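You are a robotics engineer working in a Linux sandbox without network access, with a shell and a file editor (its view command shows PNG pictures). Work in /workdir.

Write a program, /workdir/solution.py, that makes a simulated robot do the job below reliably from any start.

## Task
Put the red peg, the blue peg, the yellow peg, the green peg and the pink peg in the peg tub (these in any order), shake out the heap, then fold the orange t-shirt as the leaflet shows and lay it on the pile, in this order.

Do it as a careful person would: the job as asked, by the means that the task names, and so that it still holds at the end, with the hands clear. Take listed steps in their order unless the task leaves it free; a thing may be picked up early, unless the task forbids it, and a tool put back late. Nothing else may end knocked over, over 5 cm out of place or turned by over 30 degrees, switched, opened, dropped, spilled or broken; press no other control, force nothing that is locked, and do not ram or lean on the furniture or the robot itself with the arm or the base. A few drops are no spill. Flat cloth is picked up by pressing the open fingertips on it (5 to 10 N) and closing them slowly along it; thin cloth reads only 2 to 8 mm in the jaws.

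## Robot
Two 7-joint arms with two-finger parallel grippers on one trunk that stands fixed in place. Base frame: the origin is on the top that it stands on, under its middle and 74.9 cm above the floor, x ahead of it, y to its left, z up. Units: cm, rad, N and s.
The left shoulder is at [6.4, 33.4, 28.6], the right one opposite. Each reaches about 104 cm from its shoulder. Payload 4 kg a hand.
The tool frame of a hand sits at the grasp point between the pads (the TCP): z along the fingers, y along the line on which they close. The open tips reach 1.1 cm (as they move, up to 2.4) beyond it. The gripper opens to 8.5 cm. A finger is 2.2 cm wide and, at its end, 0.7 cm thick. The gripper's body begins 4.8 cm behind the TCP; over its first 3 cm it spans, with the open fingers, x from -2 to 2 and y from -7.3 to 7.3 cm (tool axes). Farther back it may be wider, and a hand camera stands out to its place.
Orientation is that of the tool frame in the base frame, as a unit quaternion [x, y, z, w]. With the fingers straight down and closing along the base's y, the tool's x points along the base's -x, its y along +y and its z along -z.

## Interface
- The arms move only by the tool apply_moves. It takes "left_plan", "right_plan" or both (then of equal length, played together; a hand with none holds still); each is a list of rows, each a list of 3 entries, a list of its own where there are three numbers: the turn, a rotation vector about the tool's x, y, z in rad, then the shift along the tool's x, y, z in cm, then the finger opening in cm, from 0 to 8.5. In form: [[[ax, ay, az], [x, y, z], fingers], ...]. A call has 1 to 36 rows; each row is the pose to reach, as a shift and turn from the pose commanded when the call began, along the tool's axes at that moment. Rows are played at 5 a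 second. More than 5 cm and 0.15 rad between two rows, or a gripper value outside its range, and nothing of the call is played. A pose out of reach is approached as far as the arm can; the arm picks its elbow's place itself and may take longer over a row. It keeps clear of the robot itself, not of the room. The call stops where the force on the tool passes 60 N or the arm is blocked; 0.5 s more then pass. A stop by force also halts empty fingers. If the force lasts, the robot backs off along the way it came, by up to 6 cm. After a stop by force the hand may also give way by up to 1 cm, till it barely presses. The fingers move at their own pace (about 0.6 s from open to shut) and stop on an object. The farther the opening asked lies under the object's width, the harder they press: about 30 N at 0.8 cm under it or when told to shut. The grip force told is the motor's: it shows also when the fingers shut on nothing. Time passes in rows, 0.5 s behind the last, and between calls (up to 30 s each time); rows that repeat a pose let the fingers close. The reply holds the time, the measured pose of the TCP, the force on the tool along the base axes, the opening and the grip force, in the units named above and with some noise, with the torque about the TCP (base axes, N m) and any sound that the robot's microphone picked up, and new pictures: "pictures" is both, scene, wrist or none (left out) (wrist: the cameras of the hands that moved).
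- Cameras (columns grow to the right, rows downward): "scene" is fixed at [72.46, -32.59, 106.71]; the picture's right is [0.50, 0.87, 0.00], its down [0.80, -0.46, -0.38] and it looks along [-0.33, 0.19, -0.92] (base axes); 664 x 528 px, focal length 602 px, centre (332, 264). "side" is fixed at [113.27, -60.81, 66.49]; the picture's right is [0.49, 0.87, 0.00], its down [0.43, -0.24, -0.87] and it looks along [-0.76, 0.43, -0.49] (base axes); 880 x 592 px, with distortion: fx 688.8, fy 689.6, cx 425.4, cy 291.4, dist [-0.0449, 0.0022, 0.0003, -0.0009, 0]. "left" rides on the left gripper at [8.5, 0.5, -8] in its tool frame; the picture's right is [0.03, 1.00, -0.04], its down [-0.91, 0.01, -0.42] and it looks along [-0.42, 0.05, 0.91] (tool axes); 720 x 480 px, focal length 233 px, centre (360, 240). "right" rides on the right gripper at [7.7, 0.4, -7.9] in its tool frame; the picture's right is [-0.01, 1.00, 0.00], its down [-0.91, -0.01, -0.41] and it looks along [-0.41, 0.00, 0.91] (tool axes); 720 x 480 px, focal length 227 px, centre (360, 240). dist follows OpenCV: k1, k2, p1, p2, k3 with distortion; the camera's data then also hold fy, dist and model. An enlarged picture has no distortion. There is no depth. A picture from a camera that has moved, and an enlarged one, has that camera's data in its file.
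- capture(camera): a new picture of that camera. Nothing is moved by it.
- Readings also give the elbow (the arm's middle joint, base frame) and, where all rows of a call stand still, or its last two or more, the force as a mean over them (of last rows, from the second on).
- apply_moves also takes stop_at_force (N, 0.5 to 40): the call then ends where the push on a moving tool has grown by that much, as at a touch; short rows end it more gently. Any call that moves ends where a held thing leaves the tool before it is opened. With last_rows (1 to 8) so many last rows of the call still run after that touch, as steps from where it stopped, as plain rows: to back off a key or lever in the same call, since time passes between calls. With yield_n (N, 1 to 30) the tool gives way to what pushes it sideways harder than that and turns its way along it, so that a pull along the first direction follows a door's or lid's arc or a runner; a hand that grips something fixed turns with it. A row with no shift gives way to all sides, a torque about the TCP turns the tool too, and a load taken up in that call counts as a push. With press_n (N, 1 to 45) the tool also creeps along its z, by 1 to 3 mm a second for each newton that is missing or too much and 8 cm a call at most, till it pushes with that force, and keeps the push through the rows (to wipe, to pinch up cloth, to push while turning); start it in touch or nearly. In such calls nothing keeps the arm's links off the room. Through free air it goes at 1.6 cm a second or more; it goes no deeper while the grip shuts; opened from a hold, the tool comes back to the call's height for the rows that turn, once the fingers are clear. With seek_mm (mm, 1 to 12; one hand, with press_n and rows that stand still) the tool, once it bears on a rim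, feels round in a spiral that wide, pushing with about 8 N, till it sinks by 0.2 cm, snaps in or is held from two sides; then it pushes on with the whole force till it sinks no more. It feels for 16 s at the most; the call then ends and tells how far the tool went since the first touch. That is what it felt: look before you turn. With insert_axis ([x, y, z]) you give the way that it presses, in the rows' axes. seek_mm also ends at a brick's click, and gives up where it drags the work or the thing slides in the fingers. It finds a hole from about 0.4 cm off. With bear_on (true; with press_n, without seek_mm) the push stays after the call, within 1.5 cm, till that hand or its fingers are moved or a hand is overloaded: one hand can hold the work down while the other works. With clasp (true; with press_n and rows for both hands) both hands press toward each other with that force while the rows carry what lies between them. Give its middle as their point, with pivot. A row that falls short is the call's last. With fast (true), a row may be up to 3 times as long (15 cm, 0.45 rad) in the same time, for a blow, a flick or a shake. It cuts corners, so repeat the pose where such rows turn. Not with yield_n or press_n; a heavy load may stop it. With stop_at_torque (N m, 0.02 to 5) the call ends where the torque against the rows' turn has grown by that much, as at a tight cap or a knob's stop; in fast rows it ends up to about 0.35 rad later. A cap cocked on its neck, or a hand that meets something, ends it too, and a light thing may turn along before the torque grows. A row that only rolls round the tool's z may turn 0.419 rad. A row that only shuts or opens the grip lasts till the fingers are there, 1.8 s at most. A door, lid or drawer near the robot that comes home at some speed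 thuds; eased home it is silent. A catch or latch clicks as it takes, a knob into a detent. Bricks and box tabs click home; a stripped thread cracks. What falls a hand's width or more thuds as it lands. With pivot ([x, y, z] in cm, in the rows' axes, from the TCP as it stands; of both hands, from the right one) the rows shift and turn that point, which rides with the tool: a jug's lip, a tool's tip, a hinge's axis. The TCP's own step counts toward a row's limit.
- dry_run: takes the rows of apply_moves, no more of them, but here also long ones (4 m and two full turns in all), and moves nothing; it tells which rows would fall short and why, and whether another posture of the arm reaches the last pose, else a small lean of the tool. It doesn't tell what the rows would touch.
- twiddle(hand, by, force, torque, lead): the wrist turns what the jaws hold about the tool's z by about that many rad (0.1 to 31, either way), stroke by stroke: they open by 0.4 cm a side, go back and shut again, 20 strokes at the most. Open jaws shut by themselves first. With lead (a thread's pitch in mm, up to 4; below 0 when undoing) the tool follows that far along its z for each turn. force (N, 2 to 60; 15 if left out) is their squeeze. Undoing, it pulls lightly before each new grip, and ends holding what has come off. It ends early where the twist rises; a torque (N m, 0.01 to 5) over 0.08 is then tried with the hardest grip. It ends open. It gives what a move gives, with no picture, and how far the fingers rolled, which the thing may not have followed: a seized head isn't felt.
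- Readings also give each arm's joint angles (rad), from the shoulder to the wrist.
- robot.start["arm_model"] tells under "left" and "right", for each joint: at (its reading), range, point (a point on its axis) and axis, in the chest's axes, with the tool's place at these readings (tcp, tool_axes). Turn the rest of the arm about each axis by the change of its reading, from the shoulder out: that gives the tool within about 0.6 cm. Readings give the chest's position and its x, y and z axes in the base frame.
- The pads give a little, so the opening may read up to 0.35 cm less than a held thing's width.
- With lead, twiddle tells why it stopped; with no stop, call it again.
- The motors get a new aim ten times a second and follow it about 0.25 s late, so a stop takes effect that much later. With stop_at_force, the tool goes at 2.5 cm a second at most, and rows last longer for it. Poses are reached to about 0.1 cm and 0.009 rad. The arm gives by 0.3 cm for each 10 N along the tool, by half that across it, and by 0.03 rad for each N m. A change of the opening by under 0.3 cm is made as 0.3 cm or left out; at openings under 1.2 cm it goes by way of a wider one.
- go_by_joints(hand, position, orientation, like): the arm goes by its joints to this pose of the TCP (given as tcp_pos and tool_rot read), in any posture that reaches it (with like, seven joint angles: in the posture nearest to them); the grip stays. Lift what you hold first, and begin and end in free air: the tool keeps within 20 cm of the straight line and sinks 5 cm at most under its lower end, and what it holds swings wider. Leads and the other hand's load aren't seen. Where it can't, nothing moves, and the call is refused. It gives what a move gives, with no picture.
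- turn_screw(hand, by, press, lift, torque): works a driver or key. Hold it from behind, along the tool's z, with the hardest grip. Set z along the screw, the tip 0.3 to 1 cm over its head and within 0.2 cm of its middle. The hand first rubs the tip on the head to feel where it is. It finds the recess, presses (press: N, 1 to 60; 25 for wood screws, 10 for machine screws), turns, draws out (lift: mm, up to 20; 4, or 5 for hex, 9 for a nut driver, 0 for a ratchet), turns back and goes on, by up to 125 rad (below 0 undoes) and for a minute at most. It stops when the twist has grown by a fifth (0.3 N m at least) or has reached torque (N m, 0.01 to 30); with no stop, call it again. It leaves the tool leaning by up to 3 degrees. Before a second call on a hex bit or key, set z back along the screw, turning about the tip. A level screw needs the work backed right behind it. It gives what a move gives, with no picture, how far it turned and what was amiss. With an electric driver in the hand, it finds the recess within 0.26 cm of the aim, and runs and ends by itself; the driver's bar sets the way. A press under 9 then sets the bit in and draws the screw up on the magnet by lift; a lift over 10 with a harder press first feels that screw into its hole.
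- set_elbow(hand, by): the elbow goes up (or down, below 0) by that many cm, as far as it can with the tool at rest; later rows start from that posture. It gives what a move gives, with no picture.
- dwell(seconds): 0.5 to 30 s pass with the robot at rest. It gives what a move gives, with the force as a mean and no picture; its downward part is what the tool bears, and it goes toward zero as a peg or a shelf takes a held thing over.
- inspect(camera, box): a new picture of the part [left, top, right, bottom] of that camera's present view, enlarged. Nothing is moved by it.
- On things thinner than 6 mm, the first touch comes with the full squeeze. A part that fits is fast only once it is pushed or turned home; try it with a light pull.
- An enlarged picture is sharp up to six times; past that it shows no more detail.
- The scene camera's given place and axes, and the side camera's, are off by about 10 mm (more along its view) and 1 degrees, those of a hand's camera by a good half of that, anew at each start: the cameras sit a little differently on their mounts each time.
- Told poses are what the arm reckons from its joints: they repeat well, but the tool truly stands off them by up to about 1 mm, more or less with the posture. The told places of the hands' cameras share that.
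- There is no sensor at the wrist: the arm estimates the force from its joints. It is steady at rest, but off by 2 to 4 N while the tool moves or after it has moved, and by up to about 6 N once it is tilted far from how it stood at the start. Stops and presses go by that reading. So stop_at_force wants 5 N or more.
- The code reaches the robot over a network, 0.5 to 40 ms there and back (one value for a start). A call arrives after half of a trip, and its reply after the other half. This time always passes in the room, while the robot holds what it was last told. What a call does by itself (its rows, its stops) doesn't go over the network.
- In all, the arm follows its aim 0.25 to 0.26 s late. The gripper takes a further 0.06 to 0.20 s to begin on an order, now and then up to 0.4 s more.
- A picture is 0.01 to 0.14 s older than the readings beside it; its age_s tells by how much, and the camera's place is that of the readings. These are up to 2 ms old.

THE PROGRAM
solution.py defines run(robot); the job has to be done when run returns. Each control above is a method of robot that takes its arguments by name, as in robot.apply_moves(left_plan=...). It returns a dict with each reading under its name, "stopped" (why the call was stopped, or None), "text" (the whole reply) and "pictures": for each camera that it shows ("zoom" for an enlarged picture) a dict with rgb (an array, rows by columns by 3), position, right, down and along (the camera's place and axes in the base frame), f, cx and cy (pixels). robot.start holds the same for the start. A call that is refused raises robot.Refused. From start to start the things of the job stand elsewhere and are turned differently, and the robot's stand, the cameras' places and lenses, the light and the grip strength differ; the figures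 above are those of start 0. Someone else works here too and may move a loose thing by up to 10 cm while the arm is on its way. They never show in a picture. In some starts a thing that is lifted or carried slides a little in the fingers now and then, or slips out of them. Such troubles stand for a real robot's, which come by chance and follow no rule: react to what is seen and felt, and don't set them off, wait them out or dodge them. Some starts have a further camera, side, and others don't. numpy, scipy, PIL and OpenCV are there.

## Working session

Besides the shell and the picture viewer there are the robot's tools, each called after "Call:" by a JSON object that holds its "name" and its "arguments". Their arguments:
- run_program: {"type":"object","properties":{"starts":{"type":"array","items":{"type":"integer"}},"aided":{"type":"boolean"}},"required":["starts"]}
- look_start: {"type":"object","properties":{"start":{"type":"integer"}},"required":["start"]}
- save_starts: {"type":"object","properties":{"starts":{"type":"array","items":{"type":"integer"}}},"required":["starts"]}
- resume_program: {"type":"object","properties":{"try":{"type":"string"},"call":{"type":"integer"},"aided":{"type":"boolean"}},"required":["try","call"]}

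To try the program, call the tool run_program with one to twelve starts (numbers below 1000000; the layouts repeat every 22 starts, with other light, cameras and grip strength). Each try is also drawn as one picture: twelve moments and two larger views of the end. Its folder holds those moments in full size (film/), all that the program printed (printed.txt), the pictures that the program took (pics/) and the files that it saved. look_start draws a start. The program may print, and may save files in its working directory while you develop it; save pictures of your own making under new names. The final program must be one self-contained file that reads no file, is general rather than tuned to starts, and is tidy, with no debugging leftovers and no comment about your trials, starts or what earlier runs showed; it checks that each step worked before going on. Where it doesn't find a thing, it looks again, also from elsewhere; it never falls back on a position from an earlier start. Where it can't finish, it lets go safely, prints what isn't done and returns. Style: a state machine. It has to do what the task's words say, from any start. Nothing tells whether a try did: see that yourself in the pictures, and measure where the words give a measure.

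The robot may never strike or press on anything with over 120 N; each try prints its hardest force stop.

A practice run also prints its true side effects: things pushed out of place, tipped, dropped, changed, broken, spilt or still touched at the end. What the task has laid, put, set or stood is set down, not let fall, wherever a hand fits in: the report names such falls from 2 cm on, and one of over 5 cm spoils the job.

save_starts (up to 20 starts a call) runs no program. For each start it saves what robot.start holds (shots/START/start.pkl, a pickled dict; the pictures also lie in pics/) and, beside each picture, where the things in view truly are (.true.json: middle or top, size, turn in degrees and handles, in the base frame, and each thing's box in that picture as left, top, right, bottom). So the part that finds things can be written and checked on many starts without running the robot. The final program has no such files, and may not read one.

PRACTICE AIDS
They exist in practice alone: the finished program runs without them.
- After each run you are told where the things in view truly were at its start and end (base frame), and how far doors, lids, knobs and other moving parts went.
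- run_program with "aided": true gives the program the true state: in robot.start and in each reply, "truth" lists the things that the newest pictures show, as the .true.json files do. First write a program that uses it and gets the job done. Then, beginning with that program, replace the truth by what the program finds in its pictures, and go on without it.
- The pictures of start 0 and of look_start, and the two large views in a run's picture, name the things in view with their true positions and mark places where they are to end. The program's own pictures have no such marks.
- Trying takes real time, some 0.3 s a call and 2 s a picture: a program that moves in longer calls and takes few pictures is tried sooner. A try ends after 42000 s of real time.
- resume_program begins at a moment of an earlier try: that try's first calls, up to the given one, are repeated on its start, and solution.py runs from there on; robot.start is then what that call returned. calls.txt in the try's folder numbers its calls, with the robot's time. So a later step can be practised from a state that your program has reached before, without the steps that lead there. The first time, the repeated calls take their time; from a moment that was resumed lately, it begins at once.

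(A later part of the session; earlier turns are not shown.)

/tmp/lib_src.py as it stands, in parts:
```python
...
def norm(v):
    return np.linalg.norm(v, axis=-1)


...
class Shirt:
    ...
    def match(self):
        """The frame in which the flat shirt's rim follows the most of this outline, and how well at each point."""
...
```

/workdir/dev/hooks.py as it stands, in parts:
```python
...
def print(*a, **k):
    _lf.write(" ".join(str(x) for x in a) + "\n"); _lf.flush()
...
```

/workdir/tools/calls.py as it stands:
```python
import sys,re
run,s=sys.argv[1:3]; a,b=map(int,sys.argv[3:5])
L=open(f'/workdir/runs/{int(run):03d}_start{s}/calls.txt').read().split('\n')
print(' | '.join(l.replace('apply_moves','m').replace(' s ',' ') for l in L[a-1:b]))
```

```bash
cd /workdir && (time python3 /tmp/c.py) 2>&1 | cut -c1-190; cat tools/chain.py | head -60; python3 tools/calls.py 49 169 195 215 2>&1 | cut -c1-200 | head -30
```

```text
156 270 FAIL T7.7 pile [67.  5.] 35 shirt [ 52. -22.] 256 cost 28.1 worst 2.5 gap 1.3
      l[ 47 -12   0] h1 l[ 28 -11] span47 c5.7 r[ 62 -16   1] h1 l[ 16 -11] span53 c3.3 gap 1.3
      l[ 45 -16   8] h1 l[ 19 -16] span51 c0.3 r[ 60 -20   8] h1 l[12  8] span50 c0.1 gap 4.4
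      l[ 43 -25  19] h1 l[ 19 -24] span56 c0.3 r[ 58 -28  19] h1 l[12  8] span51 c0.1 gap 5.7
      l[ 43 -26  30] h1 l[ 19 -24] span61 c0.3 r[ 58 -29  30] h1 l[12  8] span57 c0.1 gap 5.7
      l[ 54 -10  30] h-12 l[ 15 -20] span61 c0.2 r[ 67 -17  30] h-12 l[14  5] span65 c0.3 gap 4.4
      l[64  5 30] h-26 l[ 13 -15] span64 c0.3 r[75 -5 30] h-26 l[18  9] span72 c0.7 gap 4.5
      l[75 19 30] h-40 l[19 -6] span68 c0.5 r[84  7 30] h-40 l[35 22] span71 c0.9 gap 5.7
156 415 ok T7.1 pile [60.  1.] 10 shirt [ 46. -24.] 252 cost 15.1 worst 1.6 gap 2.7
169 246 FAIL T7.5 pile [77.  2.] 37 shirt [ 62. -19.] -66 cost 29.8 worst 3.5 gap 1.8
      l[ 51 -14  -1] h24 l[39  4] span55 c1.0 r[65 -8 -1] h39 l[19  1] span55 c3.4 gap 1.8
      l[ 53 -18   8] h23 l[35 -2] span58 c0.5 r[ 67 -12   8] h38 l[10 18] span58 c0.2 gap 4.1
      l[ 57 -26  18] h23 l[ 41 -17] span60 c0.6 r[ 70 -20  18] h38 l[15 12] span61 c0.2 gap 4.4
      l[ 57 -27  30] h23 l[ 45 -24] span60 c0.6 r[ 70 -21  30] h38 l[15 12] span66 c0.4 gap 4.1
      l[ 63 -16  30] h4 l[ 33 -22] span61 c0.4 r[ 77 -15  30] h19 l[21 16] span69 c0.6 gap 4.2
      l[69 -5 30] h-15 l[ 28 -16] span64 c0.4 r[83 -8 30] h0 l[25 24] span72 c0.8 gap 5.2
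      l[76  6 30] h-34 l[ 26 -17] span67 c0.5 r[88 -2 30] h-19 l[37 30] span70 c0.8 gap 7.2
      l[84 17 30] h-53 l[ 25 -20] span72 c0.8 r[93  5 30] h-38 l[49 23] span71 c1.0 gap 7.6
169 423 ok T6.7 pile [80. -0.] 87 shirt [ 60. -19.] -63 cost 32.9 worst 4.0 gap 0.8
172 286 FAIL T6.7 pile [77. -9.] 71 shirt [ 54. -22.] -77 cost 16.0 worst 3.1 gap 0.9
      l[ 46 -15  -1] h28 l[36  6] span55 c0.6 r[ 59 -12  -1] h13 l[21 -7] span49 c0.9 gap 0.9
      l[ 46 -20   7] h28 l[35  1] span57 c0.5 r[ 60 -17   7] h13 l[16 12] span47 c0.2 gap 3.1
      l[ 48 -28  18] h28 l[ 43 -14] span59 c0.6 r[ 62 -25  18] h13 l[16 12] span52 c0.2 gap 3.2
      l[ 48 -29  29] h28 l[ 46 -21] span59 c0.6 r[ 62 -26  29] h13 l[16 12] span57 c0.2 gap 3.6
      l[ 62 -11  29] h12 l[34 -9] span61 c0.4 r[ 75 -11  29] h-3 l[20 15] span68 c0.5 gap 4.5
      l[75  7 30] h-4 l[ 31 -10] span64 c0.4 r[88  3 30] h-19 l[33 39] span71 c0.9 gap 7.1
172 435 FAIL T7.1 pile [76. -4.] 76 shirt [ 55. -24.] -70 cost 20.0 worst 4.1 gap 1.2
      l[ 45 -19  -1] h20 l[33 -1] span56 c0.5 r[ 60 -13  -1] h20 l[22 -5] span48 c2.6 gap 1.3
      l[ 47 -23   7] h21 l[35 -3] span59 c0.5 r[ 61 -18   7] h21 l[15 14] span49 c0.2 gap 3.2
      l[ 50 -31  18] h21 l[ 41 -18] span61 c0.6 r[ 64 -26  18] h21 l[20 17] span52 c0.2 gap 4.1
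      l[ 50 -32  29] h21 l[ 44 -26] span61 c0.6 r[ 64 -27  29] h21 l[20 17] span57 c0.2 gap 4.7
      l[ 57 -17  29] h9 l[ 35 -19] span59 c0.4 r[ 72 -15  29] h9 l[22 20] span63 c0.3 gap 4.8
      l[65 -3 29] h-3 l[ 30 -18] span58 c0.3 r[80 -3 29] h-3 l[26 23] span69 c0.7 gap 5.1
      l[73 12 30] h-15 l[ 28 -16] span62 c0.3 r[88  8 30] h-15 l[37 40] span71 c0.9 gap 8.3
172 604 ok T7.1 pile [73. -4.] 90 shirt [ 53. -25.] -74 cost 13.6 worst 3.0 gap 2.3
172 898 askew T7.1 pile [73. -1.] 43 shirt [ 54. -22.] -78 cost 17.9 worst 3.5 gap 1.1
      l[ 46 -15  -1] h27 l[36  6] span55 c0.5 r[ 59 -13  -1] h12 l[21 -8] span49 c2.2 gap 1.1
      l[ 46 -20   7] h27 l[35  0] span57 c0.5 r[ 60 -17   7] h12 l[17 12] span47 c0.2 gap 3.3
      l[ 48 -28  18] h27 l[ 37 -17] span59 c0.5 r[ 62 -25  18] h12 l[17 12] span52 c0.2 gap 5.3
      l[ 48 -29  29] h27 l[ 40 -24] span59 c0.6 r[ 62 -26  29] h12 l[17 12] span57 c0.2 gap 5.5
      l[ 58 -15  29] h7 l[ 28 -21] span60 c0.3 r[ 72 -16  29] h-8 l[21 13] span64 c0.3 gap 5.3
      l[68  0 29] h-12 l[ 21 -21] span64 c0.3 r[80 -6 29] h-27 l[28 13] span70 c0.7 gap 5.3
      l[79 14 30] h-32 l[ 21 -13] span71 c0.7 r[89  4 30] h-47 l[48 19] span69 c0.8 gap 5.8
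      l[76 11 22] h-32 l[ 21 -13] span65 c0.4 r[85  1 22] h-47 l[36  8] span70 c0.8 gap 3.7
      l[63 -1  6] h-32 l[ 13 -27] span55 c1.8 r[ 72 -11   6] h-47 l[24 -3] span58 c1.1 gap 3.8
178 252 askew T6.7 pile [ 76. -14.] 64 shirt [ 51. -21.] 255 cost 34.5 worst 2.9 gap 0.5
      l[ 47 -11   0] h0 l[ 28 -12] span46 c6.3 r[ 60 -15   0] h-15 l[  9 -15] span56 c4.6 gap 0.5
      l[ 45 -15   8] h-2 l[31 -9] span50 c0.7 r[ 58 -19   8] h-17 l[14  4] span48 c0.1 gap 2.7
      l[ 43 -24  19] h-2 l[ 31 -17] span55 c0.4 r[ 56 -28  19] h-17 l[14  4] span49 c0.1 gap 4.0
      l[ 43 -25  30] h-2 l[ 31 -17] span60 c0.4 r[ 56 -29  30] h-17 l[14  4] span54 c0.1 gap 4.0
      l[ 59 -11  30] h-6 l[ 29 -19] span59 c0.3 r[ 72 -16  30] h-21 l[17 11] span67 c0.4 gap 5.2
      l[76  2 30] h-10 l[ 29 -13] span67 c0.5 r[88 -3 30] h-25 l[32 38] span71 c0.9 gap 8.3
      l[74 -2 23] h-10 l[ 29 -13] span64 c0.4 r[86 -7 23] h-25 l[25 24] span72 c0.8 gap 6.6
      l[ 66 -18   6] h-10 l[ 29 -13] span63 c1.3 r[ 79 -24   6] h-25 l[18  9] span64 c1.0 gap 3.7

real	0m25.898s
user	0m34.569s
sys	0m0.292s
"""strip, packet and pile measures side by side: chain.py RUNS"""
import sys,re,glob,os,numpy as np
X=[]
for run in map(int,sys.argv[1:]):
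  for d0 in sorted(glob.glob(f'/workdir/runs/{run:03d}_start*')):
    cur={}
    if not os.path.exists(d0+'/log.txt'): continue
    for l in open(d0+'/log.txt'):
        m=re.match(r'   M c(\d+) (\w+)',l)
        if not m: continue
        v={k:float(x) for k,x in re.findall(r'(\w+)=(\S+)',l)}
        if m[2]=='judge': cur={}
        if m[2]=='fold_hem' or m[2] not in cur: cur[m[2]]=v; cur[m[2]]['c']=int(m[1])
        if m[2]=='check_pile' and len(cur)==4:
            j,a,b,c=(cur[k] for k in('judge','fold_hem','check_packet','check_pile')); cur={}
            r=dict(area=j['area'],off=a['off'],w=a['width'],w3=a['w3'],w20=a['w20'],w35=a['w35'],pw=b['width'],pl=b['length'],pout=b['out'],W=c['width'],L=c['length'],dv=c['dv'],du=c['du'],turn=c['turn'],edges=c['edges'],out=c['out'],collar=c.get('collar',np.nan))
            if os.environ.get('V'): print(run,d0.split('start')[1],*(f"{k} {x:.1f}" for k,x in r.items()))
            if c['edges']<5: X.append(list(r.values()))
X=np.array(X); print(len(X)); print('    ',*(f"{k:>6}" for k in r))
for n,v in (('mean',np.nanmean(X,0)),('sd',np.nanstd(X,0)),('min',np.nanmin(X,0)),('max',np.nanmax(X,0)),('~W',np.corrcoef(np.nan_to_num(X).T)[9]),('~w',np.corrcoef(np.nan_to_num(X).T)[2])): print(f"{n:4}",*(f"{x:6.1f}" if abs(x)>9 else f"{x:6.2f}" for x in v))
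195 358.3 m | 196 360.4 m | 197 362.6 m | 198 363.8 set_elbow | 199 366.1 m | 200 367.9 set_elbow | 201 370.3 m | 202 371.8 m | 203 373.5 m | 204 376.9 m | 205 376.9 capture | 206 379.8 m | 207 379.8 
```

```bash
cd /workdir && grep -B3 "lay_on_pile: a move fell short" runs/0[34]*/log.txt | cut -c1-520 | tail -40; echo; sed -n 1,5p runs/049_start169/calls.txt; grep -c . runs/049_start169/calls.txt; cat runs/049_start169/printed.txt
```

```text
runs/036_start89/log.txt-   plan worst 12.9 0.32s 
runs/036_start89/log.txt-   plan worst 20.4 0.34s {'left': [[14.0, 12.0, 8.0], [12.0, 20.0, 19.0], [11.0, 21.0, 30.0], [11.0, 29.0, 30.0], [12.0, 31.0, 30.0], [12.0, 33.0, 30.0], [13.0, 37.0, 30.0], [15.0, 44.0, 30.0], [18.0, 50.0, 30.0], [18.0, 50.0, 26.0], [22.0, 51.0, 23.0], [37.0, 55.0, 9.0], [39.0, 56.0, 6.0], [44.0, 57.0, 6.0]], 'right': [[28.0, 16.0, 8.0], [25.0, 24.0, 19.0], [25.0, 25.0, 30.0], [26.0, 27.0, 30.0], [25.0, 28.0, 30.0], [25.0, 28.0, 30.0], [25.0, 30.0, 30.0], [24.0, 33.0, 30.0], [22.0, 36.0, 3
runs/036_start89/log.txt-   c401 [3979s] t=834.0 apply_m36 L[11.2,27.2,29.5] h-2 l[3,33] o0.68 F[-1,-0,-2] sw0 R[25.6,27.2,29.6] h-7 l[-22,26] o0.81 F[-1,2,0] sw3 !! left hand out of reach: row 18 (row 18: the arm would meet the robot's body; short by 1.4 cm and 0.14 rad) qL[-1.255, 0.112, -2.642, 2.082, 0.201, 1.716, -1.398] qR[0.887, 0.621, -0.182, 1.121, -0.482, 1.237, -1.031]
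runs/036_start89/log.txt:lay_on_pile: a move fell short

1 1.4 s apply_moves
2 10.0 s go_by_joints
3 16.9 s go_by_joints
4 16.9 s capture
5 16.9 s capture
407
lay_on_pile: a move fell short
```

```bash
cd /workdir && python3 - <<'E'
import glob,re
for f in sorted(glob.glob('runs/04*/log.txt')):
    st=None;k=0
    for l in open(f):
        if l.startswith('=='): st=l.split()[1]; 
        if st=='lay_on_pile' and ('!!' in l): print(f[5:17],l.strip()[:420])
E
ls bak | tail -8; diff -r bak/src40 bak/src41 | head -150
```

```text
src35
src36
src37
src38
src39
src40
src41
src42
diff -r bak/src40/40_cloth.py bak/src41/40_cloth.py
295,296c295,296
<     def is_home(self):
<         return not self.home or self.frame.near(self.home_stand(), 2.5, deg(10))
---
>     def is_home(self, within):
>         return not self.home or self.frame.near(self.home_stand(), within, deg(4 * within))
diff -r bak/src40/50_job.py bak/src41/50_job.py
10a11
> UNREADABLE = (ValueError, IndexError, cv2.error)        # raised where a picture lacks what is to be measured in it
39c40
<             except Trouble as trouble:
---
>             except (Trouble, *UNREADABLE) as trouble:
192c193,196
<         """Look at the peg from close above till the hand is well placed, and pick it up."""
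---
>         """Look at the peg from close above till the hand is well placed, and pick it up.
> 
>         Gloss can hide its colour from there; then a place at which it has twice shown from farther off will do.
>         """
210c214,216
<                 return self.choose_peg
---
>                 if not aimed.whole or self.tries(aimed) < 2:
>                     return self.choose_peg
>                 peg = aimed
diff -r bak/src40/70_fold.py bak/src41/70_fold.py
247c247
<             if not tray.is_home():
---
>             if not tray.is_home(min(2.0 + 0.5 * self.visits[step], 3.5)):
250c250
<         elif not tray.is_home():
---
>         elif not tray.is_home(3.5):
```

```bash
cd /workdir && ls runs | grep -c '^04'; ls runs/04*/log.txt | cut -c6-8 | uniq -c; python3 - <<'E'
import glob,re
for f in sorted(glob.glob('runs/04[2-7]*/log.txt')):
    st=None;k=0
    for l in open(f):
        if l.startswith('=='): st=l.split()[1]; 
        m=re.search(r'apply_m(\d+)',l)
        if st=='lay_on_pile' and m:
            R=re.search(r'R\[([-\d.]+),([-\d.]+),([-\d.]+)\]',l)
            if R and float(R[1])>78 and float(R[3])>25: print(f[5:17],l.strip()[:220])
E
```

```text
82
      1 040
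      1 041
      1 042
     12 043
     12 044
      8 045
     12 046
     11 047
043_start114 c221 [2973s] t=440.6 apply_m32 L[72.8,3.9,29.5] h-22 l[29,-12] o0.76 F[0,-1,1] sw5 R[86.2,-1.9,29.5] h-38 l[29,38] o0.69 F[0,-1,-1] sw2
043_start118 c202 [2623s] t=373.2 apply_m32 L[79.5,18.3,29.6] h-35 l[25,-7] o0.6 F[-0,1,-0] sw7 R[89,6.7,30.1] h-35 l[43,28] o0.72 F[1,1,-1] sw0
043_start120 c389 [5948s] t=742.8 apply_m32 L[79.6,2.7,29.5] h-20 l[29,-11] o0.71 F[-1,-4,-1] sw1 R[91.9,-6,29.5] h-36 l[38,32] o0.61 F[-4,2,2] sw1
043_start121 c200 [2675s] t=373.4 apply_m32 L[67.8,14.1,29.7] h-171 l[24,5] o0.65 F[-0,1,-0] sw2 R[82.8,12.6,29.8] h-6 l[29,45] o0.61 F[-2,-2,0] sw4
043_start123 c239 [3024s] t=475.8 apply_m33 L[81.4,12.9,29.8] h116 l[29,-7] o0.68 F[2,-2,1] sw6 R[90.3,2,29.9] h-50 l[41,26] o0.72 F[-3,3,-0] sw2
046_start132 c329 [6695s] t=630.8 apply_m34 L[83.8,14.3,29.3] h-55 l[25,-20] o0.68 F[-1,-1,-1] sw5 R[92.6,2.4,28.5] h-55 l[46,18] o0.59 F[-2,1,-0] sw2
046_start134 c221 [4196s] t=415.2 apply_m32 L[77.8,13.4,29.4] h-69 l[16,-20] o0.68 F[0,-1,1] sw2 R[79.1,-0.7,29.4] h-84 l[31,10] o0.68 F[0,4,-2] sw3
046_start135 c213 [3673s] t=394.7 apply_m32 L[82.3,2.8,29.2] h-42 l[28,-15] o0.78 F[-2,-0,0] sw5 R[93.3,-7.4,29.1] h-57 l[40,26] o0.59 F[3,-0,-2] sw4
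046_start136 c212 [3461s] t=392.9 apply_m35 L[80.9,2.3,29.5] h-45 l[28,-16] o0.68 F[-1,-2,0] sw1 R[91.7,-8.3,29.3] h-45 l[38,29] o0.68 F[1,1,-2] sw3
046_start137 c245 [4493s] t=449.0 apply_m30 L[76.7,5.9,29.6] h-13 l[29,-14] o0.63 F[-1,0,-0] sw6 R[90.6,2.7,29] h-28 l[38,34] o0.66 F[1,-1,0] sw3
046_start139 c305 [6242s] t=601.9 apply_m32 L[77.1,4.6,29.7] h-14 l[28,-15] o0.68 F[1,-1,-1] sw3 R[91.6,0.9,29.5] h-30 l[40,33] o0.64 F[2,-2,-2] sw4
046_start140 c214 [3581s] t=394.1 apply_m34 L[81.3,17.6,29.9] h-58 l[23,-22] o0.64 F[2,0,-2] sw6 R[89,5.3,29.4] h-58 l[51,9] o0.68 F[-1,6,2] sw1
046_start140 c535 [9304s] t=994.2 apply_m35 L[82.2,19,29.7] h-55 l[24,-21] o0.76 F[0,0,-1] sw7 R[90.5,7,29.5] h-56 l[49,12] o0.52 F[-1,4,4] sw3
046_start141 c244 [4384s] t=478.9 apply_m35 L[80.1,18.2,29.4] h-51 l[26,-19] o0.64 F[0,-1,-0] sw8 R[89.3,6.3,28.6] h-51 l[45,20] o0.32 F[1,-1,1] sw3
046_start142 c216 [4209s] t=412.9 apply_m28 L[70.6,1.3,29.7] h-181 l[25,8] o0.65 F[2,4,-1] sw4 R[85,-2.7,29.1] h-16 l[29,33] o0.68 F[0,-1,-0] sw3
046_start143 c222 [4276s] t=425.4 apply_m32 L[76.2,3.8,29.5] h-36 l[25,-18] o0.75 F[0,-3,0] sw3 R[87.5,-4.6,29.6] h-36 l[28,38] o0.65 F[-1,1,-1] sw5
047_start144 c221 [3784s] t=411.7 apply_m32 L[82.2,9.7,29.5] h-45 l[28,-16] o0.63 F[3,-1,-1] sw5 R[92.8,-0.8,29.4] h-45 l[47,21] o0.72 F[-0,2,-1] sw4
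047_start145 c220 [3703s] t=420.9 apply_m32 L[80.9,12.5,29.4] h-67 l[24,-16] o0.68 F[0,-0,-0] sw2 R[86.8,-1.3,29.7] h-67 l[32,27] o0.65 F[-0,2,-0] sw1
047_start147 c220 [3892s] t=411.0 apply_m32 L[84.6,16.1,29] h-37 l[29,-2] o0.72 F[0,-2,-1] sw3 R[93,5.3,29.2] h-37 l[49,23] o0.61 F[1,4,-0] sw1
047_start150 c216 [3248s] t=402.4 apply_m32 L[67.4,10.2,29.1] h-182 l[25,8] o0.68 F[-1,0,2] sw2 R[81.7,10,29.1] h-1 l[26,39] o0.59 F[-6,2,2] sw7
```

```bash
cd /workdir && cat > /tmp/d.py <<'E'
import glob,re,numpy as np
def H(l):
    o={}
    for m in re.finditer(r' ([LR])\[([-\d.]+),([-\d.]+),([-\d.]+)\] h(-?\d+) l\[([-\d]+),([-\d]+)\] o([\d.]+) F\[([-\d]+),([-\d]+),([-\d]+)\]',l):
        o[m[1]]=np.array([float(x) for x in m.groups()[1:]])
    return o
for f in sorted(glob.glob('runs/04[3-7]*/log.txt')):
    st=None;seq=[];table=0
    for l in open(f):
        m=re.search(r"'table': (?:np.float64\()?([-\d.e]+)",l)
        if m: table=float(m[1])
        if l.startswith('=='):
            st=l.split()[1]
            if st=='lay_on_pile': seq=[]
        if st=='lay_on_pile' and 'apply_m' in l: seq.append(H(l))
        m=re.match(r'   M c\d+ check_pile (.*)',l)
        if m and seq:
            v={k:float(x) for k,x in re.findall(r'(\w+)=(\S+)',l)}
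            k=[i for i,s in enumerate(seq) if len(s)==2 and s['L'][2]>25 and s['L'][6]<2]
            if k:
                k=k[-1]; a,b=seq[k],seq[k+1]
                F={h:next(s[h] for s in seq[k-1::-1] if h in s) for h in 'LR'}
                sp=lambda s:np.linalg.norm(s['L'][:2]-s['R'][:2])
                an=lambda s:np.degrees(np.arctan2(*(s['L'][:2]-s['R'][:2])[::-1]))
                mid=lambda s:(s['L'][:2]+s['R'][:2])/2
                d=mid(a)-mid(b); u=(b['L'][:2]-b['R'][:2])/sp(b)
                print(f[5:17],'F %3.0f %3.0f'%(F['L'][9],F['R'][9]),'dz %4.1f %4.1f'%(a['L'][2]-b['L'][2]-23.8,a['R'][2]-b['R'][2]-23.8),'dspan %4.1f dang %5.1f along %4.1f side %4.1f'%(sp(a)-sp(b),an(a)-an(b),np.linalg.norm(d)-22.3,d@u),'o %.2f %.2f>%.2f %.2f'%(F['L'][6],F['R'][6],b['L'][6],b['R'][6]),'| lean %2.0f'%np.linalg.norm(a['R'][4:6]),*('%s %.1f'%(n,v.get(n,np.nan)) for n in('turn','du','dv','edges','pull')))
            seq=[]
E
python3 /tmp/d.py
```

```text
043_start112 F   8   8 dz -0.5 -0.4 dspan -0.2 dang   0.9 along -0.2 side  0.4 o 0.76 0.84>0.71 0.71 | lean 27 turn 3.6 du 0.8 dv 0.2 edges 1.9 pull 0.5
043_start114 F   6   6 dz -0.4 -0.6 dspan -0.1 dang  -0.7 along -0.2 side  0.2 o 0.89 0.76>0.79 0.63 | lean 48 turn 1.6 du -0.8 dv 0.6 edges 1.5 pull 1.1
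043_start116 F   8  10 dz -0.6 -0.7 dspan -0.3 dang   1.6 along  0.1 side -0.2 o 0.71 0.71>0.64 0.69 | lean 24 turn -0.9 du -1.7 dv 0.2 edges 2.0 pull 1.4
043_start118 F   8   0 dz -0.7 -0.1 dspan -0.1 dang  -1.1 along  0.1 side -0.2 o 0.68 0.76>0.60 0.72 | lean 51 turn 2.5 du 0.8 dv 0.0 edges 1.6 pull 0.8
043_start120 F   5  11 dz -0.4 -0.5 dspan  0.1 dang  -1.0 along -0.1 side -0.1 o 0.65 0.75>0.61 0.71 | lean 25 turn -8.4 du -2.2 dv -0.4 edges 4.4 pull 4.2
043_start120 F   8   9 dz -0.6 -0.6 dspan -0.1 dang   0.1 along -0.1 side  0.1 o 0.82 0.71>0.71 0.65 | lean 50 turn 0.5 du 0.8 dv -0.2 edges 1.4 pull 2.0
043_start121 F   6   2 dz -0.4 -0.2 dspan  0.1 dang   0.0 along -0.1 side -0.0 o 0.76 0.65>0.65 0.61 | lean 54 turn 2.7 du 0.8 dv 0.3 edges 1.8 pull 3.5
043_start123 F   4   8 dz -0.5 -0.3 dspan -0.1 dang  -1.2 along -0.2 side -0.0 o 0.72 0.80>0.68 0.72 | lean 49 turn 3.7 du -0.1 dv -0.7 edges 1.5 pull 1.6
043_start124 F   4   4 dz -0.4 -0.6 dspan -0.1 dang   1.3 along -0.2 side -0.2 o 0.79 0.79>0.76 0.76 | lean 18 turn 2.8 du 1.1 dv -0.5 edges 2.2 pull 1.0
043_start125 F   5   6 dz -0.2 -0.5 dspan -0.1 dang   0.2 along -0.0 side  0.0 o 0.65 0.79>0.65 0.76 | lean 30 turn -5.9 du -1.4 dv -0.3 edges 2.9 pull 2.3
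043_start127 F  11  10 dz -0.5 -0.8 dspan -0.1 dang  -0.3 along -0.2 side  0.1 o 0.68 0.75>0.65 0.68 | lean 31 turn 3.1 du -0.0 dv -0.5 edges 1.6 pull 1.1
043_start129 F   1  -1 dz -0.1  0.0 dspan  0.2 dang   0.4 along -0.0 side -0.3 o 0.59 0.71>0.59 0.71 | lean 20 turn -5.0 du -0.8 dv -0.3 edges 2.6 pull 0.9
043_start129 F   9   3 dz -0.3 -0.2 dspan -0.2 dang   0.4 along -0.1 side  0.0 o 0.81 0.65>0.71 0.59 | lean 32 turn -3.5 du 0.1 dv 0.6 edges 1.6 pull 2.2
043_start131 F   8   6 dz -0.3 -0.3 dspan -0.2 dang  -0.3 along -0.1 side  0.2 o 0.73 0.73>0.68 0.73 | lean 10 turn -0.4 du 0.4 dv -0.6 edges 1.0 pull 2.4
046_start132 F   4   8 dz -0.1 -0.9 dspan -0.0 dang   0.5 along -0.3 side -0.2 o 0.76 0.73>0.73 0.65 | lean 49 turn 1.8 du -0.1 dv 0.0 edges 0.6 pull 0.6
046_start133 F  -2  -2 dz -0.2 -0.3 dspan -0.0 dang  -2.0 along -0.0 side  0.5 o 0.72 0.65>0.72 0.65 | lean 26 turn -0.2 du -0.3 dv 0.3 edges 0.7 pull 1.3
046_start134 F   8   6 dz -0.7 -0.6 dspan -0.0 dang  -0.8 along -0.2 side -0.0 o 0.82 0.75>0.68 0.65 | lean 33 turn 3.2 du 0.9 dv 0.3 edges 2.0 pull 1.9
046_start135 F   7  10 dz -0.5 -0.6 dspan  0.3 dang  -1.1 along -0.2 side -0.1 o 0.81 0.70>0.78 0.59 | lean 48 turn -0.9 du -0.5 dv 1.0 edges 1.3 pull 1.0
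046_start136 F   7   8 dz -0.5 -0.8 dspan  0.1 dang  -0.0 along -0.2 side -0.3 o 0.76 0.80>0.68 0.68 | lean 48 turn -2.4 du -0.3 dv 1.0 edges 2.2 pull 0.9
046_start137 F   8  16 dz -0.7 -1.0 dspan -0.5 dang  -0.8 along  0.1 side -0.1 o 0.80 0.88>0.63 0.66 | lean 51 turn -3.9 du -0.7 dv 0.2 edges 1.5 pull 0.2
046_start138 F   6   8 dz -0.5 -0.7 dspan  0.1 dang   0.7 along -0.1 side -0.3 o 0.84 0.80>0.84 0.72 | lean 17 turn -5.1 du -2.1 dv -1.2 edges 3.3 pull 2.1
046_start139 F   5   6 dz -0.4 -0.6 dspan -0.2 dang  -0.6 along  0.0 side -0.2 o 0.73 0.68>0.68 0.64 | lean 52 turn 0.8 du -0.3 dv 0.4 edges 0.8 pull 1.6
046_start140 F   6   9 dz -0.3 -0.8 dspan -0.0 dang   0.5 along -0.1 side -0.1 o 0.72 0.76>0.64 0.68 | lean 52 turn 3.2 du 0.2 dv 0.4 edges 1.4 pull 2.9
046_start141 F   8  17 dz -0.5 -1.2 dspan  0.3 dang   0.4 along -0.2 side  0.3 o 0.76 0.52>0.64 0.32 | lean 49 turn -4.0 du -0.3 dv -0.2 edges 1.6 pull 0.7
046_start142 F   5  16 dz -0.5 -1.1 dspan -0.0 dang   0.4 along -0.1 side -0.1 o 0.65 0.75>0.65 0.68 | lean 44 turn -0.4 du -0.2 dv -0.6 edges 0.7 pull 1.1
046_start143 F   7   8 dz -0.7 -0.5 dspan -0.3 dang  -1.8 along  0.0 side -0.4 o 0.75 0.65>0.75 0.65 | lean 47 turn -2.3 du 0.1 dv 0.5 edges 1.2 pull 0.1
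047_start144 F   9   6 dz -0.6 -0.4 dspan -0.2 dang   0.3 along -0.1 side -0.0 o 0.72 0.81>0.69 0.72 | lean 51 turn 3.9 du 0.1 dv 0.2 edges 1.3 pull 2.0
047_start145 F   8   6 dz -0.8 -0.5 dspan -0.1 dang   0.1 along -0.2 side  0.3 o 0.75 0.68>0.68 0.65 | lean 42 turn -1.6 du -0.2 dv 0.3 edges 0.7 pull 0.9
047_start146 F   8   8 dz -0.6 -0.9 dspan  0.4 dang  -0.3 along -0.0 side -0.3 o 0.68 0.72>0.68 0.68 | lean 35 turn 0.7 du 0.6 dv -0.4 edges 1.0 pull 1.5
047_start147 F   6   6 dz -0.8 -0.5 dspan -0.5 dang   0.9 along  0.0 side  0.3 o 0.79 0.76>0.72 0.61 | lean 54 turn 5.7 du 1.1 dv -1.1 edges 2.6 pull 3.0
047_start149 F   9   2 dz -0.6 -0.5 dspan  0.3 dang   1.8 along -0.1 side -0.0 o 0.71 0.68>0.65 0.65 | lean 25 turn 0.3 du -0.1 dv 0.2 edges 1.0 pull 2.0
047_start150 F   6   9 dz -0.5 -0.4 dspan  0.2 dang   0.4 along  0.2 side -0.1 o 0.73 0.64>0.68 0.59 | lean 47 turn -1.8 du -0.3 dv 0.2 edges 1.4 pull 1.0
047_start151 F  11   7 dz -0.3 -0.9 dspan  0.2 dang   0.5 along  0.1 side  0.0 o 0.88 0.81>0.72 0.68 | lean 31 turn 3.5 du 0.7 dv 0.1 edges 1.6 pull 1.8
047_start152 F  10   6 dz -0.9 -0.4 dspan  0.6 dang  -0.5 along -0.0 side -0.2 o 0.80 0.76>0.68 0.65 | lean 25 turn -2.6 du 0.4 dv -0.2 edges 1.2 pull 3.4
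047_start153 F   6   5 dz -0.3 -0.3 dspan  0.0 dang   0.4 along  0.1 side  0.1 o 0.68 0.92>0.68 0.80 | lean 10 turn 3.6 du 0.3 dv -0.8 edges 1.9 pull 1.9
047_start155 F  -2  -1 dz  0.1  0.0 dspan -0.1 dang  -1.2 along -0.0 side  0.4 o 0.68 0.65>0.68 0.65 | lean 30 turn -0.4 du -0.0 dv 1.1 edges 1.4 pull 1.0
```

```bash
cd /workdir && cat tools/ends.py tools/widths.py tools/zs.py; sed -n 90,140p dev/src/50_job.py
```

```text
"""ends.py RUN: last zoom of each start, seen from above, with the measured size"""
import sys,json,math; sys.path.insert(0,'/workdir/tools')
from pk import *
run=int(sys.argv[1]); ims=[]; K=int(os.environ.get('K',1))
def pic(f):
    p=json.load(open(f[:-4]+'.json')); p['rgb']=cv2.imread(f)[...,::-1].copy(); return S.View(p,'left')
for d in sorted(glob.glob(f'/workdir/runs/{run:03d}_start*'),key=lambda d:int(d.split('start')[1])):
    s=d.split('start')[1]
    if sys.argv[2:] and s not in sys.argv[2:]: continue
    for f in sorted(glob.glob(d+'/pics/*_zoom.png'))[-K:]:
        v=pic(f); z=5.8
        h,w=v.rgb.shape[:2]; ray=np.r_[(np.array([w/2,h/2])-v.centre)/v.focal,1]@v.axes
        c=(v.position+ray*(z-v.position[2])/ray[2])[:2]
        def top(fr,size,cell):
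            g=S.Grid(fr,size,cell); return g,cv2.remap(v.rgb,v.pixels(S.xyz(g.xy,z)),None,cv2.INTER_LINEAR)
        g,im=top(S.Frame(c,0.),(44,44),0.1); t=np.log(cv2.GaussianBlur(im.astype(np.float32),(0,0),1)+4); red=t[...,0]-t[...,1]
        m=g.blobs(S.ndimage.binary_fill_holes(g.opened(red>0.62*np.percentile(red,90),0.3)),50)
        if not m: continue
        m=m[0]; fr,size=g.rectangle(m)
        sun=m&(red<0.5*np.percentile(red,90))
        if sun.any() and fr.local(g.xy[sun].mean(0))[0]<0: fr.angle+=math.pi
        g,im=top(fr,(32,28),0.1)
        px=lambda p: tuple(int(round(c)) for c in g.index(p)[::-1])
        cv2.polylines(im,[np.array([px(p) for p in fr.corners((22,18))])],True,(0,0,255),1)
        label(im,f"{s}:{os.path.basename(f)[:3]} box {size[0]:.1f}x{size[1]:.1f}"); ims.append(im)
sheet(ims,'/workdir/view/a.png',int(os.environ.get('N',6)))
import sys,json,math; sys.path.insert(0,'/workdir/tools')
from pk import *
R=[]
def pic(f):
    p=json.load(open(f[:-4]+'.json')); p['rgb']=cv2.imread(f)[...,::-1].copy(); return S.View(p,'left')
for run in map(int,sys.argv[1:]):
  for d in sorted(glob.glob(f'/workdir/runs/{run:03d}_start*')):
    for f in sorted(glob.glob(d+'/pics/*_zoom.png'))[-1:]:
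        v=pic(f); z=5.8
        h,w=v.rgb.shape[:2]; ray=np.r_[(np.array([w/2,h/2])-v.centre)/v.focal,1]@v.axes
        c=(v.position+ray*(z-v.position[2])/ray[2])[:2]
        g=S.Grid(S.Frame(c,0.),(44,44),0.1); im=cv2.remap(v.rgb,v.pixels(S.xyz(g.xy,z)),None,cv2.INTER_LINEAR)
        t=np.log(cv2.GaussianBlur(im.astype(np.float32),(0,0),1)+4); red=t[...,0]-t[...,1]
        m=g.blobs(S.ndimage.binary_fill_holes(g.opened(red>0.62*np.percentile(red,90),0.3)),50)[0]; fr,size=g.rectangle(m)
        sun=m&(red<0.5*np.percentile(red,90))
        if g.area(sun)<5 or size[0]>28: continue
        if fr.local(g.xy[sun].mean(0))[0]>0: fr.angle+=math.pi
        L=fr.local(g.xy[m]); a=L[:,0]+size[0]/2
        R.append([*size]+[np.ptp(L[np.abs(a-k)<0.2,1]) for k in (3,6,10,14,17,19)]+[np.ptp(L[np.abs(L[:,1]-k)<0.2,0]) for k in (-7.5,0,7.5)]+[g.area(m)])
R=np.array(R); np.set_printoptions(suppress=True,linewidth=150)
print(len(R),'boxL boxW w3 w6 w10 w14 w17 w19 l-7.5 l0 l7.5 area'); 
for f in (np.mean,np.std,np.min,np.max): print(f(R,0).round(1))
"""zs.py run:start:pic ... raw pictures of final-build runs"""
import sys; sys.path.insert(0,'/workdir/tools')
from pk import *
ims=[]; W=int(os.environ.get('W',280))
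for a in sys.argv[1:]:
    r,s,cs=a.split(':')
    for c in cs.split(','):
        f=glob.glob(f'/workdir/runs/{int(r):03d}_start{s}/pics/{int(c):03d}_*.png')[0]; i=cv2.imread(f)[...,::-1]
        k=min(W/i.shape[1],W*0.8/i.shape[0]); im=cv2.resize(i,None,fx=k,fy=k,interpolation=cv2.INTER_AREA); label(im,f'{s}:{c}'); ims.append(im)
sheet(ims,'/workdir/view/a.png',int(os.environ.get('N',6)))
                arms.part()
            arms.travel({}, 16.0)
        else:
            for hand in sorted(HANDS, key=lambda h: SIDE[h] * arms.tip(h)[1]):
                arms.unwind(hand, [*REST[hand], azimuth(hand, REST[hand]), 0, 0])
        self.visits["go to rest"] = 0

    # ---- looking

    def look(self, points, height, anew):
        """A view of places on the table from about that far above them; if `anew`, rather by the other camera."""
        arms, eyes, points = self.arms, self.eyes, xyz(points, self.room.table)
        way = Way((points.min(0) + points.max(0)) / 2 + height * UP, 4.0, sees=points)
        hand = min(HANDS, key=lambda h: arms.cost({h: [way]}) + 0.005 * norm(arms.tip(h) - way.at)
                   + 100 * eyes.glare[h] + 9 * (anew and h == eyes.last_used))
        arms.travel({hand: way}, 16.0)
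        return eyes.take(hand)

    def see_tray(self, tray, find):
        """Look for a board where it should stand, then where it came from, till it shows in the middle of a view."""
        expected = aimed = found = tray.frame
        halfway = expected.angle + expected.seen(tray.came_from or expected).angle / 2
        for height in (36.0, 44.0, 40.0, 52.0, 44.0):
            view = self.look(aimed.corners(np.add(tray.size, 10)), height, not found)
            found = find(view, self.room, aimed)
            if not found:
                aimed = tray.came_from if aimed is expected and tray.came_from else expected
                continue
            tray.stands_at(Frame(found.origin, halfway + wrap(found.angle - halfway, math.pi)))
            if norm(found.origin - aimed.origin) < 6:
                return view
            aimed = tray.frame
        raise Trouble(f"the {tray.name} is not to be seen")

    def survey(self):
        arms = self.arms
        if not self.again("survey", 3):
            return self.stop
        arms.rise(41.0)
        self.views, shift = [], 7.0 * (self.visits["survey"] - 1)
        self.visits["study pile"] = self.visits["look for pegs"] = 0
        for k, (x, y, z, heading, tilt) in enumerate(((48, 25, 48, 0, 40), (40, 22, 46, 90, 22), (44, 24, 35, -50, 14))):
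            poses = {hand: [x + shift, SIDE[hand] * (y + shift), z, SIDE[hand] * deg(heading),
                            *(deg(tilt) * along(SIDE[hand] * deg(heading)))] for hand in HANDS}
            if k == 0:
                for hand in sorted(HANDS, key=lambda h: SIDE[h] * arms.tip(h)[1]):
                    arms.unwind(hand, poses[hand])
            else:
                arms.play({hand: [np.array([*pose, 4.0])] for hand, pose in poses.items()}, BRISK, hold=1)
            self.views += [self.eyes.take(hand) for hand in HANDS]
        self.eyes.balance(self.views)
```

```bash
cd /workdir && K=8 python3 tools/ends.py 49 178 172 173
```

```text
/workdir/view/a.png (1280, 1680, 3)
```

View /workdir/view/a.png

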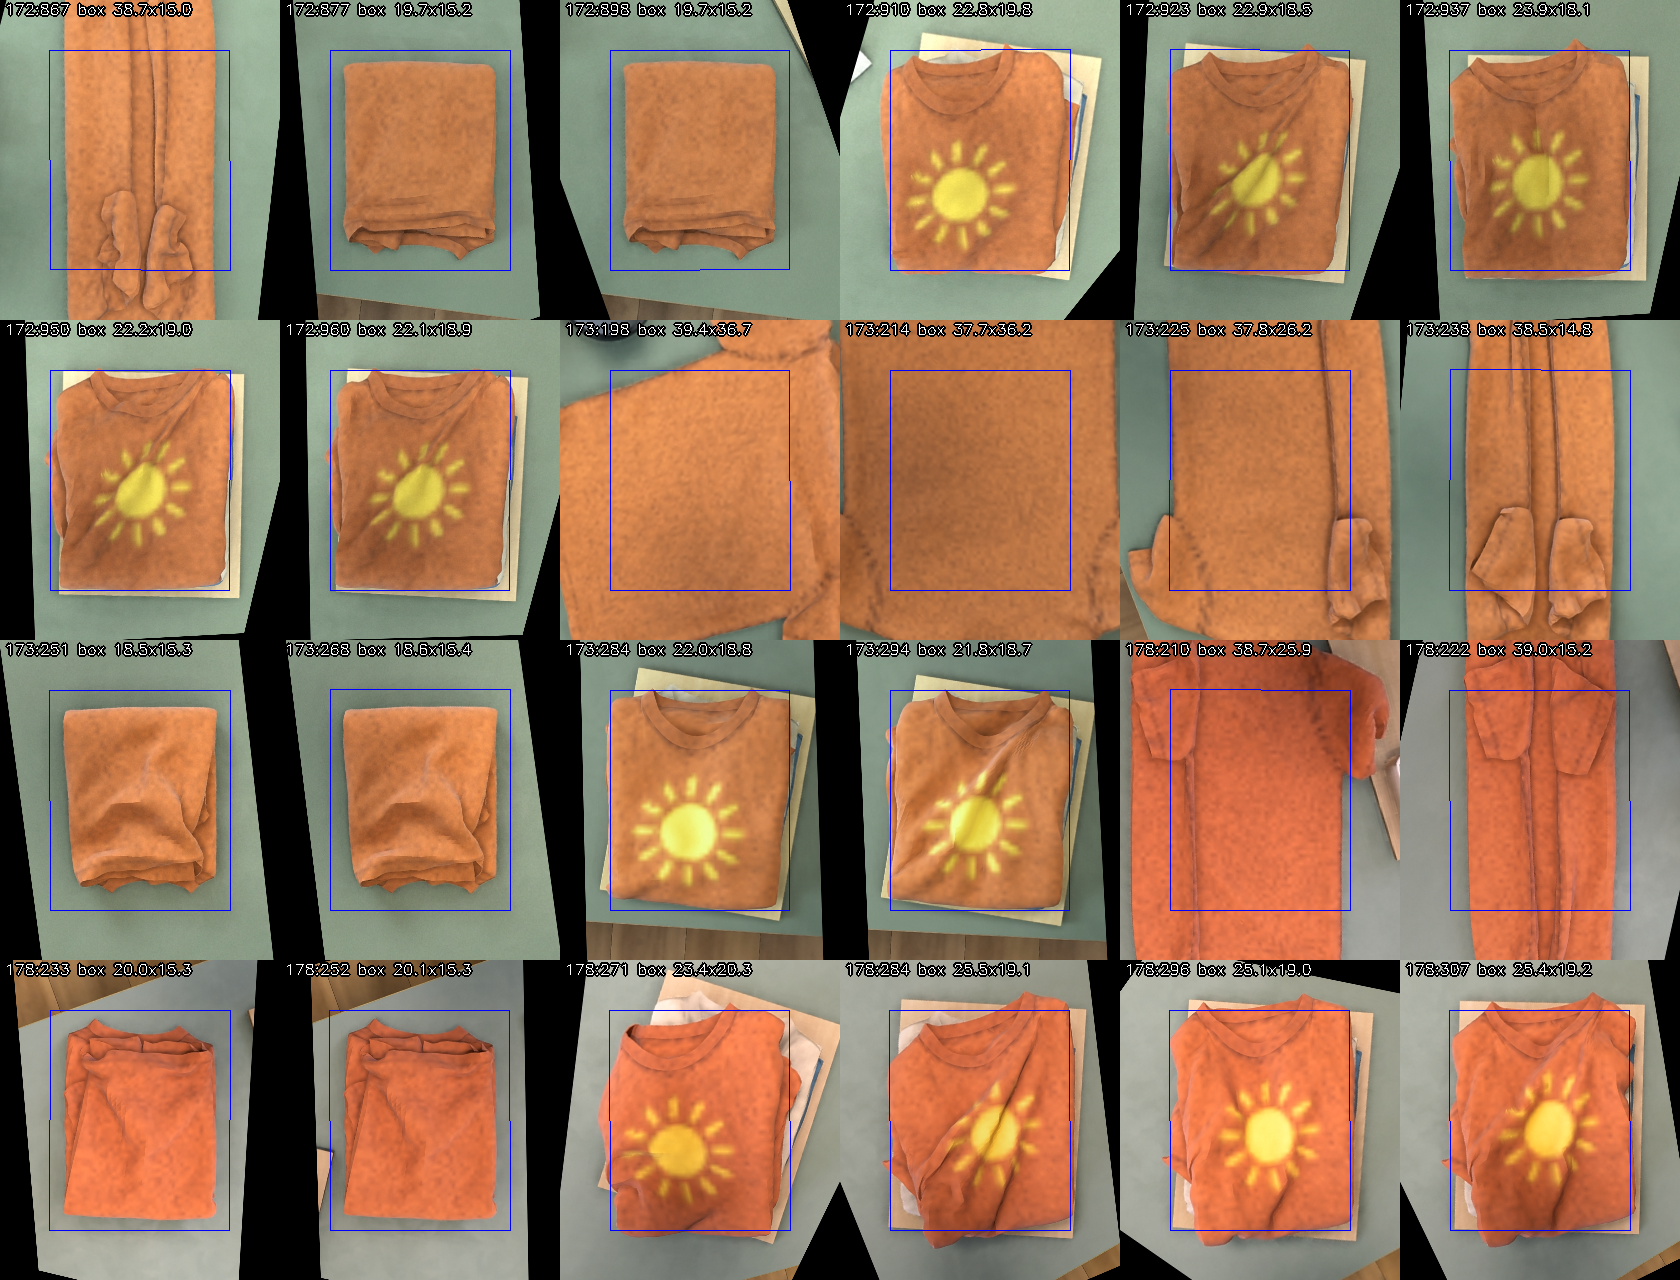

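```bash
cd /workdir && python3 - <<'E'
import glob,re
for f in sorted(glob.glob('runs/04[3-7]*/log.txt')):
    o=[]
    for l in open(f):
        if l.startswith('== lay_on_pile'): o.append('||')
        if re.match(r'   M c\d+ check_pile',l):
            v={k:float(x) for k,x in re.findall(r'(\w+)=(\S+)',l)}
            o.append('[e%.1f c%.1f p%.1f o%.1f t%.0f]'%tuple(v.get(k,-1) for k in('edges','collar','pull','out','turn')))
    if o: print(f[5:17],*o)
E
```

```text
043_start112 || [e1.9 c1.3 p0.5 o0.4 t4]
043_start114 || [e1.5 c0.7 p1.1 o0.9 t2]
043_start116 || [e2.0 c0.4 p1.4 o0.3 t-1]
043_start118 || [e1.6 c0.8 p0.8 o0.9 t3]
043_start120 || [e4.4 c0.3 p4.2 o0.6 t-8] [e4.3 c0.3 p4.2 o0.6 t-8] [e3.0 c1.2 p1.7 o0.6 t-5] [e2.1 c1.6 p0.4 o0.9 t-2] || [e1.4 c1.1 p2.0 o0.4 t1] [e1.4 c0.6 p0.7 o0.5 t-3]
043_start121 || [e1.8 c2.1 p3.5 o0.8 t3] [e2.2 c0.7 p1.3 o1.0 t-5]
043_start123 || [e1.5 c1.6 p1.6 o0.5 t4]
043_start124 || [e2.2 c0.8 p1.0 o0.9 t3]
043_start125 || [e2.9 c0.9 p2.3 o0.8 t-6] [e1.9 c1.7 p0.7 o1.0 t-1]
043_start127 || [e1.6 c0.9 p1.1 o0.7 t3]
043_start129 || [e2.6 c0.9 p0.9 o0.7 t-5] || [e1.6 c1.5 p2.2 o1.2 t-3] [e1.2 c0.7 p0.2 o0.7 t1]
043_start131 || [e1.0 c2.0 p2.4 o0.5 t-0] [e1.9 c1.5 p0.7 o0.6 t-6]
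046_start132 || [e0.6 c0.9 p0.6 o0.6 t2]
046_start133 || [e0.7 c0.9 p1.3 o0.6 t-0]
046_start134 || [e2.0 c0.4 p1.9 o0.7 t3] [e0.9 c0.3 p0.3 o0.5 t0]
046_start135 || [e1.3 c1.7 p1.0 o0.4 t-1]
046_start136 || [e2.2 c0.2 p0.9 o0.7 t-2]
046_start137 || [e1.5 c1.7 p0.2 o0.8 t-4]
046_start138 || [e3.3 c1.3 p2.1 o0.4 t-5] [e1.9 c1.4 p0.3 o1.0 t1]
046_start139 || [e0.8 c1.8 p1.6 o0.4 t1]
046_start140 || [e1.4 c2.0 p2.9 o0.9 t3] [e2.5 c2.0 p2.3 o0.8 t1] [e1.3 c2.4 p1.8 o0.8 t-1] [e2.0 c2.5 p0.6 o0.5 t-3] ||
046_start141 || [e1.6 c1.0 p0.7 o0.7 t-4]
046_start142 || [e0.7 c0.8 p1.1 o0.4 t-0]
046_start143 || [e1.2 c0.5 p0.1 o0.9 t-2]
047_start144 || [e1.3 c0.9 p2.0 o0.7 t4] [e1.0 c0.9 p1.9 o0.7 t3] [e0.6 c0.2 p0.9 o1.0 t-0]
047_start145 || [e0.7 c1.2 p0.9 o0.3 t-2]
047_start146 || [e1.0 c0.8 p1.5 o0.0 t1]
047_start147 || [e2.6 c0.6 p3.0 o1.8 t6] [e1.8 c0.2 p2.0 o1.6 t5] [e1.1 c0.8 p0.5 o1.4 t3]
047_start149 || [e1.0 c1.5 p2.0 o0.8 t0] [e2.2 c1.4 p0.6 o0.5 t3]
047_start150 || [e1.4 c0.2 p1.0 o0.6 t-2]
047_start151 || [e1.6 c0.3 p1.8 o0.2 t3] [e0.7 c0.2 p0.7 o0.5 t2]
047_start152 || [e1.2 c3.1 p3.4 o1.1 t-3] [e1.8 c0.9 p0.7 o1.2 t2]
047_start153 || [e1.9 c0.2 p1.9 o0.6 t4] [e1.2 c0.7 p1.2 o0.4 t-2]
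047_start155 || [e1.4 c0.7 p1.0 o0.8 t-0]
```

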